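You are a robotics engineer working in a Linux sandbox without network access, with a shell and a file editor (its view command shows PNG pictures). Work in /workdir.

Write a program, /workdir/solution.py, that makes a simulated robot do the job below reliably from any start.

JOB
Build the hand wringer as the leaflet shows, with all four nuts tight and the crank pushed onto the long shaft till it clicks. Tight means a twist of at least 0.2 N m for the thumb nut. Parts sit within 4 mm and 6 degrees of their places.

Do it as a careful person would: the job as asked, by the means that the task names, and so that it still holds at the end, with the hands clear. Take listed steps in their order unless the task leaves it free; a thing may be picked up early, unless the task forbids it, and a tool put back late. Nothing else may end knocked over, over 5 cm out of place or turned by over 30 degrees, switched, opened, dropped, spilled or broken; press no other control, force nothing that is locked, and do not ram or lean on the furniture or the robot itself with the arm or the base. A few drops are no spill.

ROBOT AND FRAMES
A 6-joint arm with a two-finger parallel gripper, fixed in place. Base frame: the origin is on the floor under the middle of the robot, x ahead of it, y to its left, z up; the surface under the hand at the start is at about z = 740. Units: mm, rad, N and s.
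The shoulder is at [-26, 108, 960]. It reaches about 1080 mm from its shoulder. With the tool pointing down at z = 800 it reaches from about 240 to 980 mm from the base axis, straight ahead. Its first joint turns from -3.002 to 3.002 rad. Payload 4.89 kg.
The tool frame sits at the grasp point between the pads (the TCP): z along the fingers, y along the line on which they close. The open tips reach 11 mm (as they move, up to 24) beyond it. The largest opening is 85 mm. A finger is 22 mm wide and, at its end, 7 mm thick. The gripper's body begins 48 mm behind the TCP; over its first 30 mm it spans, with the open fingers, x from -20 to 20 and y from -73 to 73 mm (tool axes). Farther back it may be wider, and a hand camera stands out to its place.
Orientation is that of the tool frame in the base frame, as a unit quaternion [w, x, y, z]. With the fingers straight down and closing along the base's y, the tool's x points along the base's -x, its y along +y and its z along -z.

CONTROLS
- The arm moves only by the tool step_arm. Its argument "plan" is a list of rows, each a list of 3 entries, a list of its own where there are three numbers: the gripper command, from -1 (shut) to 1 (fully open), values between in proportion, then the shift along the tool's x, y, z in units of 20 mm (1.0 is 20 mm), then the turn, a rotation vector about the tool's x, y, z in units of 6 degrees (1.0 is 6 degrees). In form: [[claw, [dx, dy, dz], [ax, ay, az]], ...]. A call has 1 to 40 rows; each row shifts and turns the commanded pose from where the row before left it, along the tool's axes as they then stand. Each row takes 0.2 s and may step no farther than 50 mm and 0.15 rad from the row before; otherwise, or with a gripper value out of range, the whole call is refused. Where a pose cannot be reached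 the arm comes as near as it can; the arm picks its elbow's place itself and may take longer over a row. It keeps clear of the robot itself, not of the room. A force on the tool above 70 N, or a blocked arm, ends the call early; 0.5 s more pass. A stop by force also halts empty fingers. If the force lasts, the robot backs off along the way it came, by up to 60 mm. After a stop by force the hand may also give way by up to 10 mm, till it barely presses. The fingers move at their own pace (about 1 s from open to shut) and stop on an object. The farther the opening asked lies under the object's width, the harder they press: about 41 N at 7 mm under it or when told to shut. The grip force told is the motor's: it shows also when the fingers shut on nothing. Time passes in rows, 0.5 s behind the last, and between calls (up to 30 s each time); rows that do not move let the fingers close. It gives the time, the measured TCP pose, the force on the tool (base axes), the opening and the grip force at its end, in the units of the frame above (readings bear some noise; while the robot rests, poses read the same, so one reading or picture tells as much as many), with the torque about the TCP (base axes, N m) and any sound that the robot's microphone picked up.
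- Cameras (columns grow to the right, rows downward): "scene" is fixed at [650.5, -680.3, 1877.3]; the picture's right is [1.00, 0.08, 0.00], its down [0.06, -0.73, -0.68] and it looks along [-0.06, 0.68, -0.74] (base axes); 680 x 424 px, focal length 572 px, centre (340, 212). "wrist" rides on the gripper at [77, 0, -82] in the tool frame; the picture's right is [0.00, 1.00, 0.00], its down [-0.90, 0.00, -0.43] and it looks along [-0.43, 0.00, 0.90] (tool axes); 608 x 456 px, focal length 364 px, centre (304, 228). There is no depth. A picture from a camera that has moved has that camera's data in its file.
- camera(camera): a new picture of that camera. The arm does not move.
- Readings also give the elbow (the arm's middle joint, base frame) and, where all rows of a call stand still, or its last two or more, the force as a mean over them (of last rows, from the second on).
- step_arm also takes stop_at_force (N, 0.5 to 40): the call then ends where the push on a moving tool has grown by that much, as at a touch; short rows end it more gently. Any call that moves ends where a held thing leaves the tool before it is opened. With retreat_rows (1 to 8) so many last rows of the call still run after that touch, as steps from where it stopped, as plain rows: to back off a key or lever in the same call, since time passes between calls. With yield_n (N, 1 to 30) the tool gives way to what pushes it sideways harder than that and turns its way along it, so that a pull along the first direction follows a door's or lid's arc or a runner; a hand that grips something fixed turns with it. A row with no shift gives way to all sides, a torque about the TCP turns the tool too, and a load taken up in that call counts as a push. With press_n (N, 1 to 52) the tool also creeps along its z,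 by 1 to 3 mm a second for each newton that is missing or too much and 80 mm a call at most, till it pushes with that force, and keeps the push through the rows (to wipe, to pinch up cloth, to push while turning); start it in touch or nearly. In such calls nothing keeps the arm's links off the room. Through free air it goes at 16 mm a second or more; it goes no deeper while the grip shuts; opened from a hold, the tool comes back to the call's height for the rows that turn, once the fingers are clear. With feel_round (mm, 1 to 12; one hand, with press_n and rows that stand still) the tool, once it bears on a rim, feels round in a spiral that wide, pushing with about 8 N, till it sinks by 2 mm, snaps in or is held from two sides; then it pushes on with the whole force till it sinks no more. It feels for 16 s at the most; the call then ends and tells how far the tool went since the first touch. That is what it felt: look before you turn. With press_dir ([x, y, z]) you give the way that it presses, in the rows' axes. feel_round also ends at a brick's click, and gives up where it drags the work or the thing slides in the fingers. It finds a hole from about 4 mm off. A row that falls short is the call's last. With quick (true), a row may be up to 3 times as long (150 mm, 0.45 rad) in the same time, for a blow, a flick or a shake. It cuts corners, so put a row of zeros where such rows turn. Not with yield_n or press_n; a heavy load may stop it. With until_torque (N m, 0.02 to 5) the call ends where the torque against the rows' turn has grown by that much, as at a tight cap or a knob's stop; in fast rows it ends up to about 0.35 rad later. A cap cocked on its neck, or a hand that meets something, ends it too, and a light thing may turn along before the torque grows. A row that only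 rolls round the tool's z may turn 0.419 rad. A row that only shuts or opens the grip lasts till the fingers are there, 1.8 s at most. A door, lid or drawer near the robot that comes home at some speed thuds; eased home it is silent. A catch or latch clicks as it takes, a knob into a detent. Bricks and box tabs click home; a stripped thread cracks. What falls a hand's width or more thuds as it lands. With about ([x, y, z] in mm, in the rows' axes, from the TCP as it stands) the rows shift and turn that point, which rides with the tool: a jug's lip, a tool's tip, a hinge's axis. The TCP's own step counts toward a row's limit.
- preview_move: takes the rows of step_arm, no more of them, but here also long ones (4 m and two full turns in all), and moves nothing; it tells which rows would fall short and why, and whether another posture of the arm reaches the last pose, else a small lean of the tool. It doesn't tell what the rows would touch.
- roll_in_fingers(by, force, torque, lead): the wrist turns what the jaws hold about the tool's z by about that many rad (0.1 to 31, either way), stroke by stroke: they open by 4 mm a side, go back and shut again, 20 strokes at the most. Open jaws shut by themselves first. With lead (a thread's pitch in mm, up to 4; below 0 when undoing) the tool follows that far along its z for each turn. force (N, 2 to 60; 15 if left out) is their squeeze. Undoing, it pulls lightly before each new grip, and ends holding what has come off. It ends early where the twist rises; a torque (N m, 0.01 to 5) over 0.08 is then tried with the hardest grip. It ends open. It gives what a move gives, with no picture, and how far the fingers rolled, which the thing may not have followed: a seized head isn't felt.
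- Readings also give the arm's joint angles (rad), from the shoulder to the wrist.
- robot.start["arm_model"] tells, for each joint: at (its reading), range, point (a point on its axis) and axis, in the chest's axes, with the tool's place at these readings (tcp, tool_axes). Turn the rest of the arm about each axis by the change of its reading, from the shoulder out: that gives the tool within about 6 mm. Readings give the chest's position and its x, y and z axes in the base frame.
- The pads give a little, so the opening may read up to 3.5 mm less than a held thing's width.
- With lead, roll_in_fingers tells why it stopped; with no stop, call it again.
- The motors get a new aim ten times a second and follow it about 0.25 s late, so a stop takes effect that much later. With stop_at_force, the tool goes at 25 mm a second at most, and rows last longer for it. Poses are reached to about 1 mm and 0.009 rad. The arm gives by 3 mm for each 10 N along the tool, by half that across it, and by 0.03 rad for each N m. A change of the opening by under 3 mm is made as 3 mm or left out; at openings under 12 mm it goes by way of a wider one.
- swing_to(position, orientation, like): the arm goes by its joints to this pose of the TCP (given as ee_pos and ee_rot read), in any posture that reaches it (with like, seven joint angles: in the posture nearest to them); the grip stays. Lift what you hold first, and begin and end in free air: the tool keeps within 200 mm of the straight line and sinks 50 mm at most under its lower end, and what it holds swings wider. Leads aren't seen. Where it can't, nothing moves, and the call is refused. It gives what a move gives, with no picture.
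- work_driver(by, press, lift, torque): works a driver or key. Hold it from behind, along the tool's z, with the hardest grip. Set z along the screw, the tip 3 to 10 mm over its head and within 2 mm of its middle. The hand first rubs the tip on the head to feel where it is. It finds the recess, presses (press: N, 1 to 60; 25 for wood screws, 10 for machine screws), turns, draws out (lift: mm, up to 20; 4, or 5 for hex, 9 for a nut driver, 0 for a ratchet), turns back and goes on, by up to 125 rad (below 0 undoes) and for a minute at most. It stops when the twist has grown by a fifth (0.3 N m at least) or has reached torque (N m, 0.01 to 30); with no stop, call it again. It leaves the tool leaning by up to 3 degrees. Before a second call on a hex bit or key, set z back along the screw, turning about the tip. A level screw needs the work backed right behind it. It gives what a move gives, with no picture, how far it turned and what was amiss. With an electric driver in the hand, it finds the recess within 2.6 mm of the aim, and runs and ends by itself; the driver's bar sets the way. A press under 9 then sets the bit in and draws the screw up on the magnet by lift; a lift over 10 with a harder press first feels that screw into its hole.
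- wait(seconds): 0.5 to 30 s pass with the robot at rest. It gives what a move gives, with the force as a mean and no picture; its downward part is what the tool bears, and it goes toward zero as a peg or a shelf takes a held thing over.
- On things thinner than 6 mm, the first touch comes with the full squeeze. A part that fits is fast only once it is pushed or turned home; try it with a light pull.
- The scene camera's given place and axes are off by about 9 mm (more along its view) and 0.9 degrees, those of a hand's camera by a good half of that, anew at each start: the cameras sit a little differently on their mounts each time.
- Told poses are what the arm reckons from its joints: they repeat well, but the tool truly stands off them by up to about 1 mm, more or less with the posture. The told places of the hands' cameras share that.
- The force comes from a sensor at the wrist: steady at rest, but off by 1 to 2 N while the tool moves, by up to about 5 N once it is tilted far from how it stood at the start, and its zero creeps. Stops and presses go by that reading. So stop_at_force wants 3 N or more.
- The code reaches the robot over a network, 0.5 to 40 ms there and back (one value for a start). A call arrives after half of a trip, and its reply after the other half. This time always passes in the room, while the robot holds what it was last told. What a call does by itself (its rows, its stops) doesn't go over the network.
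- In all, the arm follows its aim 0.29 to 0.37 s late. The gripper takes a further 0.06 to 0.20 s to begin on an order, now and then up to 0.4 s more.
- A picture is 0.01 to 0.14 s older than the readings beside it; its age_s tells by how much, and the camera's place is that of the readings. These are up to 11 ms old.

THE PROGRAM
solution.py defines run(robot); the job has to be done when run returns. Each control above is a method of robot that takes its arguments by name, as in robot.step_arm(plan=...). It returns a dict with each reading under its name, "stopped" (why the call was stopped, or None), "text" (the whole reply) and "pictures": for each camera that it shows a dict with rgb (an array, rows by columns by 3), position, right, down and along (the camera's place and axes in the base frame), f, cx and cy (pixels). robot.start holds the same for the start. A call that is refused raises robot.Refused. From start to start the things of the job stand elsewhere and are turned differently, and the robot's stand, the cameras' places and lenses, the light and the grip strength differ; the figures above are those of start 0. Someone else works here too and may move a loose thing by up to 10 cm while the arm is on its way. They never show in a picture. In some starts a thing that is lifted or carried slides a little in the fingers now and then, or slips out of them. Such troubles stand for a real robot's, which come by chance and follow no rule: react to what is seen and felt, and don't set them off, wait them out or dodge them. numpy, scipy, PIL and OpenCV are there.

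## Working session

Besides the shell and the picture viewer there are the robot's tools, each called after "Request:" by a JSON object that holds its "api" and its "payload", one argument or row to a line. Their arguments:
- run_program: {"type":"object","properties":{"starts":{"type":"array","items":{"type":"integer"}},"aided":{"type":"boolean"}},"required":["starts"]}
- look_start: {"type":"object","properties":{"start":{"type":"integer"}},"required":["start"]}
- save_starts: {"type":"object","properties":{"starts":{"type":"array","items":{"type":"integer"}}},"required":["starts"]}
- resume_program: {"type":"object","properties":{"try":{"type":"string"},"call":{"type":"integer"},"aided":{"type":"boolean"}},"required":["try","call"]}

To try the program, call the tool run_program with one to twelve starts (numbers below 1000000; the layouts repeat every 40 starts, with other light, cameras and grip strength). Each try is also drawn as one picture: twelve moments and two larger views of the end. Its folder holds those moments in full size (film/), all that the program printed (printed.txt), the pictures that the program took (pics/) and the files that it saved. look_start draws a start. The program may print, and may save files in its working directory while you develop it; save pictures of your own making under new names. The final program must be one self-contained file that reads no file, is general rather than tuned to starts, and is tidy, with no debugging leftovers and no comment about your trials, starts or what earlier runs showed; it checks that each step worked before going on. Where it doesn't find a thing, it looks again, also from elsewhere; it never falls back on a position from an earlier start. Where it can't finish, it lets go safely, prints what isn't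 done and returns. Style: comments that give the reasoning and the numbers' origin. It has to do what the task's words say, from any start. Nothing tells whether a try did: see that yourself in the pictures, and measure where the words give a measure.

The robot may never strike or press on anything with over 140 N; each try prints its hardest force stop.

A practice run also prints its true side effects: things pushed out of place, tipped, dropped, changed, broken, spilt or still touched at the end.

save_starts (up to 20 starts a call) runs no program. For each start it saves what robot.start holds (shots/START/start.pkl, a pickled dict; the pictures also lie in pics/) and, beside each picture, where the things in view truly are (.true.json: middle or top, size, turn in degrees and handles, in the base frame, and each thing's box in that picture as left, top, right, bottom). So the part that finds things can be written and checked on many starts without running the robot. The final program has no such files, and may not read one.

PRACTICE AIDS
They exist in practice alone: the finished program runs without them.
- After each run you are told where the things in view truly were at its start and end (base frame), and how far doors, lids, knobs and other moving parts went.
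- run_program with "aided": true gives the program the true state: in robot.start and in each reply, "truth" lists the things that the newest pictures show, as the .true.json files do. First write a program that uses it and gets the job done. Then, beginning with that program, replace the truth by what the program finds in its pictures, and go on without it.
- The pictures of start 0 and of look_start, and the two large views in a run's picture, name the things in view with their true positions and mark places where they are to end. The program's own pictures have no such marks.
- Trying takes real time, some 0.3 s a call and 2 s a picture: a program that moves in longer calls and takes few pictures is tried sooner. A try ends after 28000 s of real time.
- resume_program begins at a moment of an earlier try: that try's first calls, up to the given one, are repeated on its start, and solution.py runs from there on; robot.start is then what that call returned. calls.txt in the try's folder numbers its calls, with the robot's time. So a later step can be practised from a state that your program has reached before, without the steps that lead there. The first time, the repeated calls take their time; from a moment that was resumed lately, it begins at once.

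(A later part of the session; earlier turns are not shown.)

```bash
cd /workdir && cat src/60_bench.py src/70_holds.py
```

```text
# --------------------------------------------------------------------------------------------
# The bench: what is where, and the looking that keeps this true
# --------------------------------------------------------------------------------------------

# Where the survey looks, in the frame's axes: x, y and the heading of the view (0: to the back).
# Different headings turn the camera about, which is what shows the error of its mount.
SURVEY = [(0, -60, 0), (-330, -60, 0), (-180, -120, -75), (-220, 230, 0), (40, 60, -130),
          (330, -120, 0), (330, 130, 0), (250, -40, 80)]
SECOND_SURVEY = [(-450, -150, 40), (-100, -250, 0), (200, -260, 0), (520, -150, 0), (500, 120, 40),
                 (150, 230, 30), (-60, 150, 60), (-350, 120, -40), (0, 0, 90)]
FOUND = 0.55  # share of edges: true fits have 0.6 to 0.85, false ones stay under 0.55
SURE = 0.63  # the same from close by, where true fits have 0.66 or more
# How much better a part has to fit upright than upside down. A collar or a groove on top adds
# edges, so only their absence tells: an upright nut leads by 0.2 or more, one on its head by
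# nothing; an upright lower block leads by nothing, one upside down by -0.17.
UPRIGHT_LEAD = {"nut": 0.1, "lower block": -0.09}
ALL_ROUND = np.arange(0, 2 * np.pi, rad(4))


def upright(T):
    """The base frame's axes at the origin of a pose, as a pose in that one's frame."""
    return pose(T[:3, :3].T, (0, 0, 0))


class Bench:
    def __init__(self, robot):
        self.robot, self.arm, self.mount = robot, Arm(robot), Mount()
        self.table, self.off_table, self.things, self.frame = TABLE_Z, None, [], None
        self.held, self.in_hand = None, None  # the thing in the fingers, its pose in the tool frame
        self.lost_at = None  # where a part was last known that has not been looked for since
        self.floor = TABLE_Z + 290  # above the leaflet, the tallest thing, until all is located
        self.first_view = View(robot.start["pictures"]["wrist"], self.mount, self.arm.T,
                               self.arm.width)
        self.lens = inv(self.arm.T) @ self.first_view.told

    def others(self, *things):
        return [thing for thing in self.things if thing not in things]

    def loose(self, kind):
        return [thing for thing in self.things if thing.loose and thing.kind == kind]

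    def missing(self):
        """The kinds of which a part is not accounted for."""
        return [kind for kind, count in KIT.items()
                if sum(thing.kind == kind for thing in self.things) < count]

    def strike_off(self, thing):
        self.things.remove(thing)
        self.lost_at = thing.middle

    def room(self, *without):
        return Room(self.arm.kinematics, self.others(self.held, *without), self.table, self.floor)

    def inland(self, spots):
        """How far spots lie from the table's edge."""
        return self.off_table.query(spots * (1, 1, 0) + Z * self.table)[0]

    def way_to(self, T):
        """Poses of a clear way to T, or None."""
        arm = self.arm
        room = self.room().using(max(arm.width, arm.opening), self.held and self.held.model,
                                 self.in_hand)
        route = Route(room, arm.aim, T)
        poses = route.low(self.inland) if self.held else None
        if poses is None:
            poses = route.overhead(32 if self.held else 45)
        return None if poses is None else poses + [T]

    def go(self, T):
        """Moves to a pose on a clear way."""
        way = self.way_to(T)
        if way is None:
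            raise Trouble("there is no clear way")
        if not self.arm.follow(way + [T]):
            raise Trouble(f"a move ended early ({self.arm.stopped or 'out of reach'})")

    def picture(self):
        picture = self.robot.camera(camera="wrist")["pictures"]["wrist"]
        if self.held:
            self.held.T = self.arm.T @ self.in_hand
        return View(picture, self.mount, self.arm.T, self.arm.width)

    def look_at(self, target, heading, distance=430):
        """A picture of a spot, as near to this heading and as steep as the reach allows."""
        room = self.room().using(self.arm.opening)
        choices = itertools.product((0, 20, -20, 40, -40, 70, -70, 100, -100), (75, 65, 55, 45),
                                    (0, 40, 90))
        for aside, steep, back in sorted(choices, key=lambda c: abs(c[0]) / 20 - c[1] / 10 + c[2] / 50):
            bearing = turn(Z * (heading + rad(aside)))[:3, :3]
            along, right = bearing @ (np.cos(rad(steep)), 0, -np.sin(rad(steep))), bearing[:, 1]
            T = pose(np.c_[right, np.cross(along, right), along],
                     target - along * (distance + back)) @ inv(self.lens)
            if room.is_clear(T, 0 if self.floor else 20):
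                try:
                    self.go(T)
                    return [self.picture()]
                except Trouble:
                    continue
        return []

    def look_round(self, F, spots):
        return [view for x, y, heading in spots
                for view in self.look_at(carry(F, (x, y, 0)), yaw_of(F) + rad(90 + heading))]

    def facing_robot(self, F):
        """The frame is the same from both sides but for its label, which faces the worker."""
        return F if F[:3, 1] @ (F[:3, 3] - self.arm.kinematics.base) > 0 else F @ turn(Z * np.pi)

    def survey(self):
        """Calibrates the camera and locates everything."""
        # The scene camera is good to some 25 mm: enough to tell where to look.
        scene, frame = View(self.robot.start["pictures"]["scene"]), MODELS["frame"]
        probes = probes_of(frame, np.eye(4))
        F = self.facing_robot(sweep(probes, [scene], [], (flat(550, 0, TABLE_Z, 0), 450, 900),
                                    ALL_ROUND[:45], 1, cell=8.0)[0][0])
        self.arm.opening = FULL_OPENING
        views = [self.first_view]
        for spots in (SURVEY, SECOND_SURVEY):
            views += self.look_round(F, spots)
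            self.table, misfit = calibrate(views, self.mount)
            if misfit < 1 and self.take_stock(views, flat(*F[:2, 3], self.table, yaw_of(F))):
                break
        if self.frame is None or not any(thing.kind == "leaflet" for thing in self.things):
            raise Trouble("the frame or the leaflet is not found")
        self.floor, self.off_table = None, self.map_table(views)

    def map_table(self, views):
        """The spots that may not be table: they neither show its grey nor lie between the things."""
        spots = carry(self.frame.T, grid(np.arange(-720, 720, 15), np.arange(-450, 450, 15), [0]))
        votes = sum(view.sees(spots, self.things)
                    * (2 * sample(view.mask("table"), view.project(spots)[0]) - 1) for view in views)
        corners = np.vstack([carry(thing.T, thing.model.corners) for thing in self.things])
        between = Delaunay(corners[:, :2]).find_simplex(spots[:, :2]) >= 0
        return cKDTree(spots[(votes < 0.5) & ~between])

    def take_stock(self, views, F):
        """Lists all things afresh from the survey's views. Returns whether none is missing."""
        self.things, self.frame = [], None
        for kind in HOLED.values():  # first, since the green bar would mislead the frame's search
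            self.adopt(kind, from_holes(kind, views, self.table), views)
        poses = sweep(probes_of(MODELS["frame"], np.eye(4)), views, self.things, (F, 120, 120),
                      rad(np.arange(-20, 21, 2)), 3)
        if not self.adopt("frame", [T for T, _ in poses], views, reach=5):
            return False
        self.frame = self.things[-1]
        self.search(views, self.work_area())
        self.things += [Thing("cradle", flat(*roller.T[:2, 3], self.table, yaw_of(roller.T)))
                        for kind in ROLLERS for roller in self.loose(kind)]
        poses = sweep(leaflet_probes(), views, self.things,
                      (self.frame.T @ shift((-50, 240, 0)), 550, 170), rad(np.arange(-45, 46, 2)), 5)
        return self.adopt("leaflet", [T for T, _ in poses], views, reach=6) and not self.missing()

    def work_area(self):
        """All of the table that the arm can reach."""
        return self.frame.T @ shift((50, -20, 0)), 640, 360

    def adopt(self, kind, poses, views, reach=2.0, fallen=False):
        """Fits a kind's model from each pose and lists the best fits that are good enough."""
        model, tall = MODELS[kind], [thing for thing in self.things if not thing.loose]
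        fits = [fit(model, T, views, tall, reach, axes=upright(T)) for T in poses]
        if fallen:  # it may lie on the frame's plate or on another part, if that fits clearly better
            fits += [(T, score - 0.06) for T, score in (
                fit(model, up(T, height), views, tall, reach, ANYHOW, upright(T))
                for T in poses for height in (0, PLATE_TOP))]
        count = len(self.things)
        for T, score in sorted(fits, key=lambda found: -found[1]):
            thing = Thing(kind, T)
            if score < FOUND or sum(other.kind == kind for other in self.things) >= KIT.get(kind, 1):
                break
            paint = painted(model, T, views, tall)
            crowded = thing.loose and any(thing.overlaps(other) for other in self.others(self.held)
                                          if other.kind != "cradle")
            if (paint is None or paint > 0.4) and not crowded:
                self.things.append(thing)
        return len(self.things) > count

    def search(self, views, area, fallen=False):
        """Looks for the missing parts in an area of the views."""
        for kind in sorted(self.missing(), key=lambda kind: kind == "pan"):  # it has only its lines
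            poses = from_holes(kind, views, self.table) if kind in HOLED.values() else []
            poses = [T for T in poses if all(gap(T, thing.T)[0] > 5 for thing in self.things)]
            for rest in rests(kind, fallen):
                poses += [T @ rest for T, score in sweep(probes_of(MODELS[kind], rest), views,
                                                         self.things, area, ALL_ROUND, 5) if score > 0.25]
            self.adopt(kind, poses, views, 5, fallen)

    def shows(self, view, thing):
        """Whether a view shows enough of a thing, and steeply enough (33 degrees) to locate it."""
        points = carry(thing.T, thing.model.skin[0][::7])
        return (unit(view.eye - thing.middle)[2] > 0.55
                and view.sees(points, self.others(thing)).mean() > 0.45)

    def refit(self, thing, T, views):
        """Fits a thing anew as it lies in T. A round one that stands level has no yaw to find."""
        spins = thing.kind in ("nut", "buffer") and abs(T[2, 2]) > 0.95
        freedom = ON_TABLE[:5] + (0,) if spins else ON_TABLE
        return fit(thing.model, T, views, self.others(thing), 2.0, freedom, upright(T))

    def review(self, views):
        """Checks the loose things that the views show: refines them, or strikes them off."""
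        for thing in [thing for thing in self.others(self.held) if thing.loose]:
            good = [view for view in views if self.shows(view, thing)]
            if good:
                T, score = self.refit(thing, thing.T, good)
                paint = painted(thing.model, T, good, self.others(thing))  # unsure in the hand's shade
                if score > FOUND + (-0.1 if paint is None or paint > 0.3 else 0.05):
                    thing.T = T
                else:
                    self.strike_off(thing)

    def check_way_up(self, thing, views):
        """From afar, a nut or a lower block looks much the same upside down; a close view tells."""
        if thing.kind in UPRIGHT_LEAD:
            now = self.refit(thing, thing.T, views)[1]
            T, score = self.refit(thing, thing.T @ up(turn(Y * np.pi), HEIGHT[thing.kind]), views)
            if score > max(now + UPRIGHT_LEAD[thing.kind] * T[2, 2], FOUND):
                thing.T = T

    def look_down_at(self, spot, aside, distance):
        """A picture of a spot, looking outwards from the robot but for an angle."""
        outwards = np.arctan2(*(spot - self.arm.kinematics.base)[1::-1])
        return self.look_at(spot, outwards + aside, distance)

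    def find_again(self):
        """Looks from three sides where a part was lost, then everywhere, till none is missing."""
        self.arm.opening = FULL_OPENING
        views, area = [], self.work_area()
        if self.lost_at is not None:
            spot = np.r_[self.lost_at[:2], self.table]
            area = shift(spot), 220, 220
            for aside in rad([-75, 0, 75]):
                views += self.look_down_at(spot, aside, 340)
        for spots in ([], SURVEY, SECOND_SURVEY):
            views += self.look_round(self.frame.T, spots)
            if views:
                self.review(views)
                self.search(views, self.work_area() if spots else area, fallen=True)
            if not self.missing():
                break
        self.lost_at = None
# --------------------------------------------------------------------------------------------
# Ways to hold the parts, and their places
# --------------------------------------------------------------------------------------------

PINCH = 6.0  # the pads bear on a part about this far behind their tips
LENGTH = {**dict.fromkeys(BLOCKS, 72.0), "buffer": 22.0, "nut": 25.5}  # along the part's x
# Leaning outwards gains some 4 mm of reach for each degree.
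LEANS = rad([0] + [sign * angle for angle in (6, 12, 18, 24, 30, 40, 50, 60) for sign in (1, -1)])


class Hold:
    """The tool's pose in a part's frame, for a grip at a spot with the pads closing along across."""

    def __init__(self, spot, across, width, lean=0.0, ground=0.0, cost=0.0, spare=16.0, down=-Z):
        """ground: what lies under the pads, as a height against down. spare: extra opening."""
        rotation = np.c_[np.cross(across, down), across, down] @ turn(Y * lean)[:3, :3]
        # The lowest corner of the 22 mm wide pads stays 2.5 mm off the ground.
        lowest = -down @ spot - PINCH * np.cos(lean) - 11 * abs(np.sin(lean))
        spot = spot - down * max(ground + 2.5 - lowest, 0)
        self.T = pose(rotation, spot - rotation[:, 2] * (tip_reach(width) - PINCH))
        self.width, self.opening = width, min(width + spare, FULL_OPENING)
        self.lean, self.across, self.cost = lean, across, cost + abs(lean)


def holds_on(kind):
    """Yields (a turn of the part, a hold on the part so turned)."""
    same = np.eye(4)
    for lean in LEANS:
        if kind in ("nut", "buffer"):
            # A high grip passes over the frame's plate where a part lies close to it.
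            for ground, spare, cost in ((0, 16, 0), (0, 8, 0.15), (PLATE_TOP, 10, 0.5)):
                hold = Hold(Z * 10, Y, LENGTH[kind], lean, ground, cost, spare)
                if ground and abs(lean) > rad(13):
                    continue
                for yaw in np.arange(0, 2 * np.pi, rad(15)):
                    yield turn(Z * yaw), hold
        if kind == "upper block":  # by its pin, which leaves the hand any yaw and the arm higher
            for yaw in np.arange(0, 2 * np.pi, rad(30)):
                yield same, Hold(Z * (HEIGHT[kind] + 8), carry(turn(Z * yaw), X), 7.0, lean,
                                 HEIGHT[kind], cost=1.0)
        for side in (1, -1):
            if kind in BLOCKS:
                for z, cost in ((max(HEIGHT[kind] - 16, 10.5), 0), (HEIGHT[kind] - 1, 0.25)):
                    # A leaning hand grips off the middle, so that its palm stays between the studs.
                    along = -side * np.clip(75 * np.tan(lean), -14, 14)
                    for spare, tight in ((16, 0), (7, 0.1)):
                        yield same, Hold(X * along + Z * z, side * Y, 20, lean, cost=cost + tight,
                                         spare=spare)
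                    # By an end; also askew, where the pads turn the block square as they shut.
                    for along, skew in itertools.product((-27, 27), rad([0, 12, -12, 24, -24])):
                        yield (shift(X * along) @ turn(Z * skew) @ shift(-X * along),
                               Hold(X * along + Z * z, side * Y, 20, lean, spare=9 + 40 * abs(skew),
                                    cost=cost + 0.4 + 4 * abs(skew)))
                    yield same, Hold(Z * z, side * X, LENGTH[kind], lean, cost=cost + 0.2)
            elif kind in ROLLERS:
                # Off the middle towards the camera's end, so that the camera sees that end.
                for roll in rad([0, 10, -10, 20, -20]):
                    yield turn(X * roll), Hold(-side * 14 * X - 6 * Z, side * Y, 44, lean, -22,
                                               abs(roll), spare=14)
            elif kind == "top bar":
                for along, cost in ((32, 0), (0, 0.3), (-32, 0.6), (60, 0.7), (-60, 0.9)):
                    yield same, Hold(-side * along * X + 8.5 * Z, side * Y, 30.5, lean, cost=cost)
            elif kind == "pan":
                # By a wall: in its middle, off it, or aslant, where the pads tip the pan up.
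                for wall, (along, tip) in itertools.product(
                        (48.5 * Y, -48.5 * Y, 78.5 * X, -78.5 * X),
                        ((0, 0), (25, 0), (-25, 0), (0, rad(8)), (0, rad(16)))):
                    edge = np.cross(Z, unit(wall))
                    yield (shift(wall) @ turn(edge * tip) @ shift(-wall),
                           Hold(wall + along * edge + 14 * Z, side * abs(unit(wall)), PAN_WALL, lean, 3.5,
                                0.2 * abs(edge[1]) + abs(along) / 50 + 3 * tip, spare=20))
            elif kind == "crank":  # it may lie on either side; by the hub, or by the arm's middle
                for way in (1, -1):
                    for spot, across, width, cost in ((X * 5.5, Z, 21.6, 0),
                                                      ((23.75, 0, -33), X, CRANK_PLATE, 0.2)):
                        yield same, Hold(np.array(spot), way * across, width, lean, -10.8, cost,
                                         spare=12, down=side * Y)


def turning_holds(kind, before, after):
    """Yields the holds in which a part can be turned about its x from one tilt to another: the
    hand leans one way as it takes the part, and the other way as it sets it down."""
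    asides = LEANS[abs(LEANS) + abs(before - after) / 2 < rad(60)]
    offsets = grid(np.arange(-8, 8.5, 0.5), [0], np.arange(0, -15, -0.5))
    depth = np.minimum(PINCH + offsets[:, 2], 11 - abs(offsets[:, 0]))  # of the grip in the pads
    for aside, side in itertools.product(asides, (1, -1)):
        down = carry(turn(-X * ((before + after) / 2 + aside)), -Z)
        hold = Hold(Z * (HEIGHT[kind] / 2 + 2), side * X, LENGTH[kind], ground=-99, spare=12, down=down)
        # The leaning pads have to give way to the table, yet cover the part's middle, or it squirts
        # out. To allow that, their corner may land 2 mm ahead of the part when it is set down.
        corners = offsets[:, None] + grid((-11, 11), [0], [tip_reach(hold.width)])
        first, then = (carry(lying(kind, tilt) @ hold.T, corners)[..., 2].min(1)
                       for tilt in (before, after))
        merit = np.minimum(depth, 4) + 0.3 * np.minimum(then, 2) - 0.01 * np.linalg.norm(offsets, axis=1)
        hold.T = hold.T @ shift(offsets[np.where((first > 1.5) & (then > -2), merit, -99).argmax()])
        yield hold


HOLDS = {kind: list(holds_on(kind)) for kind in KIT}


class Place:
    """Where a part belongs and how it gets there, in the frame's axes."""

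    def __init__(self, name, kind, x=0.0, y=0.0):
        self.name, self.kind = name, kind
        self.thing, self.done = None, False  # the part that was put in; whether it was seen to sit
        self.T = flat(x, y, LEVEL[kind], np.pi / 2 if kind in BLOCKS else 0)
        self.axis = X if kind == "crank" else Z  # heights over the seat count along it
        # The heights at which the part may catch, and where its way in begins: clear of the studs,
        # but for the pan, which goes in between them, and the crank, which has to leave the shaft's
        # end in view.
        tips, shoulder = STUD_TOP - LEVEL[kind], SHOULDER - LEVEL[kind]
        self.ledges = {"pan": [], "buffer": [PIN_HEIGHT], "nut": [tips], "crank": [BORE_DEPTH],
                       **dict.fromkeys(ROLLERS, [])}.get(kind, [tips, shoulder])
        self.above = {"pan": 75, "crank": BORE_DEPTH + 25,
                      **dict.fromkeys(ROLLERS, tips + 22)}.get(kind, tips + 16)
        # How far a nut has been screwed down, and the hand's yaw in which the pads lie flat on it.
        self.turned, self.flats = 0.0, None

    def poses(self, F):
        """All the poses in the base frame that come to the same."""
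        steps = {"drive roller": 1, "nut": 12, "crank": 36}.get(self.kind, 2)
        first = turn(Z * np.pi / 2) if self.kind == "buffer" else np.eye(4)  # pads between the studs
        return [F @ self.T @ first @ turn(self.axis * 2 * np.pi * i / steps) for i in range(steps)]

    def suits(self, hold):
        """Whether the part can be put in with this hold at all."""
        if self.kind in BLOCKS:  # only a nearly upright hand over the middle fits between the studs
            palm = carry(hold.T, -Z * 63)
            return abs(hold.lean) < rad(13) and hold.width == 20 and abs(palm[0]) < 4
        if self.kind == "crank":  # by the hub, with the camera on the handle's side
            return hold.T[0, 0] > 0.9 and hold.across[0] == 0
        return self.kind not in ("buffer", "nut") or abs(hold.lean) < rad(21)


def leaflet_order():
    """Steps 2 to 10 of the leaflet; step 1 is the frame, which stands ready."""
    def pair(kind):
        return [Place(f"{name} {kind}", kind, x) for name, x in (("left", -STUD_X), ("right", STUD_X))]

    # The nuts go on crosswise, so that the bar comes down level.
    nuts = [Place(f"{row} {side} nut", "nut", x * STUD_X, y * STUD_Y) for row, side, x, y in (
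        ("back", "left", -1, 1), ("front", "right", 1, -1), ("back", "right", 1, 1),
        ("front", "left", -1, -1))]
    return [Place("drip pan", "pan"), *pair("lower block"), Place("drive roller", "drive roller"),
            *pair("middle block"), Place("pressure roller", "pressure roller"), *pair("upper block"),
            *pair("buffer"), Place("top bar", "top bar"), *nuts,
            Place("crank", "crank", SHAFT_END - BORE_DEPTH)]
```

```bash
cd /workdir && cat src/80_choose.py src/85_handle.py
```

```text
# --------------------------------------------------------------------------------------------
# Choosing a hold
# --------------------------------------------------------------------------------------------

STAND_OFF = 75.0  # from this far back the camera sees a whole block past the fingers
STUD_ROOM = 78.0  # the studs pass beside the fingers up to here behind the TCP


class Planner(Bench):
    def __init__(self, robot):
        super().__init__(robot)
        self.places = leaflet_order()
        self.failed = []  # the tool's poses in grips that did not work

    def can_take(self, room, T, hold):
        """Whether the hand gets to this grip on a part at T, and away with the part."""
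        grip = T @ hold.T
        if self.arm.kinematics.joints(grip) is None or any(
                np.all(np.less(gap(grip, failed), (3, 0.1))) for failed in self.failed):
            return False
        opened, shut = room.using(hold.opening), room.using(hold.width)
        return (all(opened.is_clear(back(grip, d), 1.5 + d / 12) for d in (0, 15, 35, STAND_OFF))
                and all(shut.is_clear(up(grip, d), 1.5) for d in (0, 15, LIFT)))

    def axis_of(self, place):
        return self.frame.T[:3, :3] @ place.axis

    def lowest(self, place, tool):
        """How far above its seat a part is let go."""
        if place.kind in BLOCKS:  # lower down, the studs would meet the hand
            return max(self.table + STUD_TOP - STUD_ROOM - tool[2, 3], 0.0)
        # A nut finds its thread best by itself, and so does the pan its place between the ribs.
        return {"nut": THREAD + 4.5, "pan": RIB_HEIGHT}.get(place.kind, 0.0)

    def way_out(self, place, tool):
        """Where the hand goes from a part that it has put in."""
        return back(tool, 40) if place.kind == "crank" else up(tool, place.above + 5)

    def can_put(self, room, place, tool, leeway=0.0):
        """Whether the hand gets in to this pose, in which the part is seated, and out again."""
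        # The blocks' guide is the studs themselves; the hand passes them by a millimetre or two.
        need = (-2 if place.kind in BLOCKS else 2.5) - leeway
        return (all(room.is_clear(up(tool, h, self.axis_of(place)), need, leeway / 40)
                    for h in np.linspace(self.lowest(place, tool), place.above, 5))
                and room.is_clear(self.way_out(place, tool), 5 - leeway, leeway / 40))

    def goal_for(self, room, place, hold):
        """The pose of the place that the hand best reaches with this hold, or None."""
        if not place.suits(hold):
            return None
        room = room.using(hold.width + 8)
        goals = [goal for goal in place.poses(self.frame.T) if self.can_put(room, place, goal @ hold.T)]

        def cost(goal):  # the wrist little turned; the crank's arm hanging as low as may be
            return 0.1 * abs(self.arm.kinematics.joints(goal @ hold.T, 0.2)[5]) - goal[2, 2]

        return min(goals, key=cost, default=None)

    def options(self, things):
        """(thing, its pose, hold) for all holds in reach: upright ones first, and those that
        turn the wrist least."""
        kinematics, options = self.arm.kinematics, []
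        for thing in things:
            for turned, hold in [] if thing.tumbled else HOLDS[thing.kind]:
                q = kinematics.joints(thing.T @ turned @ hold.T)
                if q is not None:
                    options.append((hold.cost + 0.03 * abs(q[5]), (thing, thing.T @ turned, hold)))
        return [option for _, option in sorted(options, key=lambda option: option[0])]

    def plan(self, place):
        """(thing, its pose, hold, goal) to bring a part straight to a place, or None."""
        room = lru_cache(maxsize=None)(self.room)
        goal = lru_cache(maxsize=None)(lambda thing, hold: self.goal_for(room(thing), place, hold))
        for thing, T, hold in self.options(self.loose(place.kind)):
            if (place.suits(hold) and self.can_take(room(thing), T, hold)
                    and goal(thing, hold) is not None):
                return thing, T, hold, goal(thing, hold)
        return None

    def stack_before(self, place):
        """The parts that are still to go in ahead of a place, as they will sit."""
        return [Thing(other.kind, self.frame.T @ other.T)
                for other in self.places[:self.places.index(place)] if other.thing is None]

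    def stranded(self):
        """Yields (thing, place) for the parts that the growing stack would put out of reach."""
        fixed = [thing for thing in self.things if not thing.loose]
        for kind, place in {place.kind: place for place in self.places}.items():
            room = Room(self.arm.kinematics, fixed + self.stack_before(place), self.table)
            for thing in self.loose(kind):
                if not any(self.can_take(room, T, hold) for _, T, hold in self.options([thing])):
                    yield thing, place

    def plan_move(self, thing, place):
        """(thing, its pose, hold, spot) to move a part to where its place's hold gets at it, or None."""
        room = self.room(thing)
        later = Room(self.arm.kinematics, self.others(thing) + self.stack_before(place), self.table)
        fits = lru_cache(maxsize=None)(lambda hold: self.goal_for(later, place, hold) is not None)
        wanted = sorted(((turned, hold) for turned, hold in HOLDS[thing.kind]
                         if hold.cost < 0.6 and fits(hold)), key=lambda pair: pair[1].cost)
        handy = lru_cache(maxsize=None)(lambda i: any(
            self.can_take(later, spots[i] @ turned, hold) for turned, hold in wanted[:24]))
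        spots = list(self.free_spots(later, thing.model, thing.T)) if wanted else []
        takeable = (option for option in self.options([thing]) if self.can_take(room, *option[1:]))
        for _, T, hold in itertools.islice(takeable, 12):
            for i, spot in enumerate(spots):
                if self.can_take(room, spot, hold) and handy(i):
                    return thing, T, hold, spot
        return None

    def plan_righting(self, thing):
        """(thing, its pose, hold, spot) to turn a tumbled part a quarter towards upright, or else
        to bring it as it lies to where there is room for that; or None."""
        kind, room, tilt = thing.kind, self.room(thing), np.arccos(np.clip(thing.T[2, 2], -1, 1))

        def better(tilt):
            return np.pi / 2 if tilt > rad(135) else 0

        # What lies upside down may be tipped over to either side, and a nut to any side.
        yaws = np.arange(0, 2 * np.pi, rad(20 if kind == "nut" else 180)) if better(tilt) else [0]
        poses = [thing.T @ turn(Z * yaw) for yaw in yaws]
        for after in (better(tilt), tilt):
            # Where the part is not yet upright, the two plainest holds are to do the next turn.
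            following = list(turning_holds(kind, after, better(after)))[:2]
            for hold in turning_holds(kind, tilt, after):
                T = next((T for T in poses if self.can_take(room, T, hold)), None)
                spots = [] if T is None else self.free_spots(room, thing.model, T @ turn(X * (after - tilt)))
                for spot in spots:
                    if self.can_take(room, spot, hold) and (
                            not after or any(self.can_take(room, spot, other) for other in following)):
                        return thing, T, hold, spot
        return None

    def free_spots(self, room, model, T):
        """Yields poses on the table for a model that lies as in T: first those that are roomy,
        well in reach, far from the table's edge and near."""
        def spare(points, limit):
            return np.minimum(*(tree.query(points, distance_upper_bound=limit)[0]
                                for tree in (room.tree, self.off_table))).clip(0, limit)

        spots = carry(self.frame.T, grid(np.arange(-550, 551, 25), np.arange(-250, 251, 25), [0]))
        out = np.linalg.norm((spots - self.arm.kinematics.base)[:, :2], axis=1)
        way = sum(np.linalg.norm(spots - end[:3, 3], axis=1) for end in (T, self.frame.T))
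        cost = (np.maximum(abs(out - 650) - 150, 0) / 2 + np.maximum(150 - self.inland(spots), 0) / 3
                + way / 12 - spare(spots + Z * 10, model.size + 60))
        resting = shift((*-carry(T, model.middle)[:2], -carry(T, model.corners)[:, 2].min())) @ T
        for i in np.argsort(cost)[:160:2]:
            for yaw in sorted(rad(np.arange(-150, 181, 30)), key=abs):
                spot = flat(*spots[i], yaw) @ resting
                if spare(carry(spot, model.skin[0][::5]), 21).min() > 20:
                    yield spot
# --------------------------------------------------------------------------------------------
# Taking parts and putting them down
# --------------------------------------------------------------------------------------------

# How far a part may sit from where it was gripped (tool axes): as a rule by the arm's millimetre.
# If it slides, it goes along the pads and turns between them, but hardly any other way.
AS_GRIPPED, SLID = (1, 0.5, 1, 0.01, 0.015, 0.01), (4, 0.5, 4, 0.01, 0.1, 0.01)


class Handler(Planner):
    def fetch(self, place):
        """Takes a part for this place; returns the pose it is to get there. A part that lies too
        far off or too cramped for the hold that its place needs is first moved to a free spot,
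        and so is one that the growing stack would put out of reach."""
        for _ in range(14):
            if self.lost_at is not None or not self.loose(place.kind):
                self.find_again()
            if not self.loose(place.kind):
                raise Trouble(f"the {place.kind} is not found")
            if any(self.move(thing, its_place) for thing, its_place in self.stranded()):
                continue
            plan = self.plan(place)
            if plan is not None:
                if self.take(*plan[:3]):
                    return plan[3]
            elif not any(self.move(thing, place) for thing in self.loose(place.kind)):
                raise Trouble(f"no hold on the {place.kind} is in reach")
        raise Trouble(f"the {place.kind} could not be taken")

    def move(self, thing, place):
        """Brings a part to a better spot on the table. Returns False if there is no way to."""
        plan = self.plan_righting(thing) if thing.tumbled else self.plan_move(thing, place)
        if plan is not None and self.take(*plan[:3]):
            self.set_down(plan[3])
        return plan is not None

    def take(self, thing, T, hold):
        """Grips and lifts a thing. Returns False, with nothing moved, if the plan is outdated."""
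        arm, turned = self.arm, inv(thing.T) @ T
        arm.opening = hold.opening
        self.go(back(T @ hold.T, STAND_OFF))
        views = [self.picture()]
        if not self.shows(views[0], thing):
            views += self.look_down_at(thing.middle, 0, 240)
        self.review(views)
        self.check_way_up(thing, views[-1:])
        moved, T = np.any(np.greater(gap(T, thing.T @ turned), (1, 0.03))), thing.T @ turned
        if thing not in self.things or (moved and not self.can_take(self.room(thing), T, hold)):
            return False
        self.lay, thing.T, grip = thing.T, T, T @ hold.T
        self.go(back(grip, STAND_OFF))
        # All of the way in is felt, since somebody may move a thing at any moment.
        if not (arm.line(grip, step=5, stop_at_force=8) and self.shut_on(thing, hold)):
            arm.line(back(grip, STAND_OFF))
            self.failed.append(grip)
            self.strike_off(thing)
            raise Trouble(f"the fingers did not get hold of the {thing.kind}")
        if not arm.line(up(grip, LIFT), step=7):
            raise Trouble(f"the {thing.kind} did not come up ({arm.stopped})")
        return True

    def shut_on(self, thing, hold):
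        """Shuts the fingers, and opens them again unless they stop at the thing's width."""
        arm = self.arm
        arm.set_opening(max(hold.width - 9, 0))  # the full squeeze
        arm.rest()
        # Rubber gives by 4 mm; on nothing, the fingers go on to the opening asked.
        if not max(hold.width - 6, 0.8) < arm.width < hold.width + 2.5:
            arm.set_opening(hold.opening)
            return False
        self.held, self.hold = thing, hold
        self.in_hand, arm.grasp = inv(arm.T) @ thing.T, arm.width
        return True

    def measure(self, view):
        """Finds how the held part sits in the fingers."""
        held = self.held
        pads = view.tool @ shift(Z * (tip_reach(self.hold.width) - PINCH))

        def fitted(swing, reach, freedom):
            T = pads @ turn(Y * swing) @ inv(pads) @ held.T
            return fit(held.model, T, [view], (), reach, freedom, inv(T) @ pads)

        # One view tells little along its line of sight, so a slide has to fit clearly better.
        T, score = fitted(0, 1.5, AS_GRIPPED)
        score += 0.04
        for swing in rad([0, 6, -6, 13, -13, 20, -20, 28, -28]):
            if swing == 0 or score < 0.64:
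                T, score = best_of([(T, score), fitted(swing, 3.0, SLID)])
        if score < FOUND - 0.05:
            raise Trouble(f"the {held.kind} is not seen in the fingers")
        held.T, self.in_hand = T, inv(view.tool) @ T

    def let_go(self, spare=10):
        self.arm.set_opening(min(self.hold.width + spare, FULL_OPENING))
        self.arm.rest(2)
        self.held, self.in_hand = None, None

    def set_down(self, spot):
        """Puts the held part on the table."""
        arm, thing = self.arm, self.held
        self.go(up(spot @ inv(self.in_hand), LIFT))
        with contextlib.suppress(Trouble):  # the table is felt in any case
            self.measure(self.picture())
        tool = spot @ inv(self.in_hand)
        if arm.line(up(tool, 8), step=6, stop_at_force=6):
            arm.line(up(tool, -3), step=1, stop_at_force=4)
        thing.T = spot
        self.let_go(self.hold.opening - self.hold.width)
        arm.line(back(arm.aim, 45))

    def put_aside(self):
        """Puts the held part on any free spot, lying as it did before it was taken."""
        room = self.room()
        hand = room.using(self.hold.opening)
        for spot in self.free_spots(room, self.held.model, self.lay):
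            tool = spot @ inv(self.in_hand)
            if (hand.is_clear(tool, 1.5) and hand.is_clear(back(tool, 45), 5)
                    and self.way_to(up(tool, LIFT))):
                return self.set_down(spot)
        raise Trouble(f"there is no free spot for the {self.held.kind}")

    def free_hand(self):
        """After trouble: puts a part that is still held on the table, or strikes off a fallen one."""
        if self.held and self.arm.grasp:
            with contextlib.suppress(Slip):
                self.put_aside()
        if self.held:
            self.held.T = self.arm.T @ self.in_hand
            self.strike_off(self.held)
            self.held, self.in_hand = None, None
            self.arm.line(up(self.arm.aim, 40), step=8, stop_at_force=10)
```

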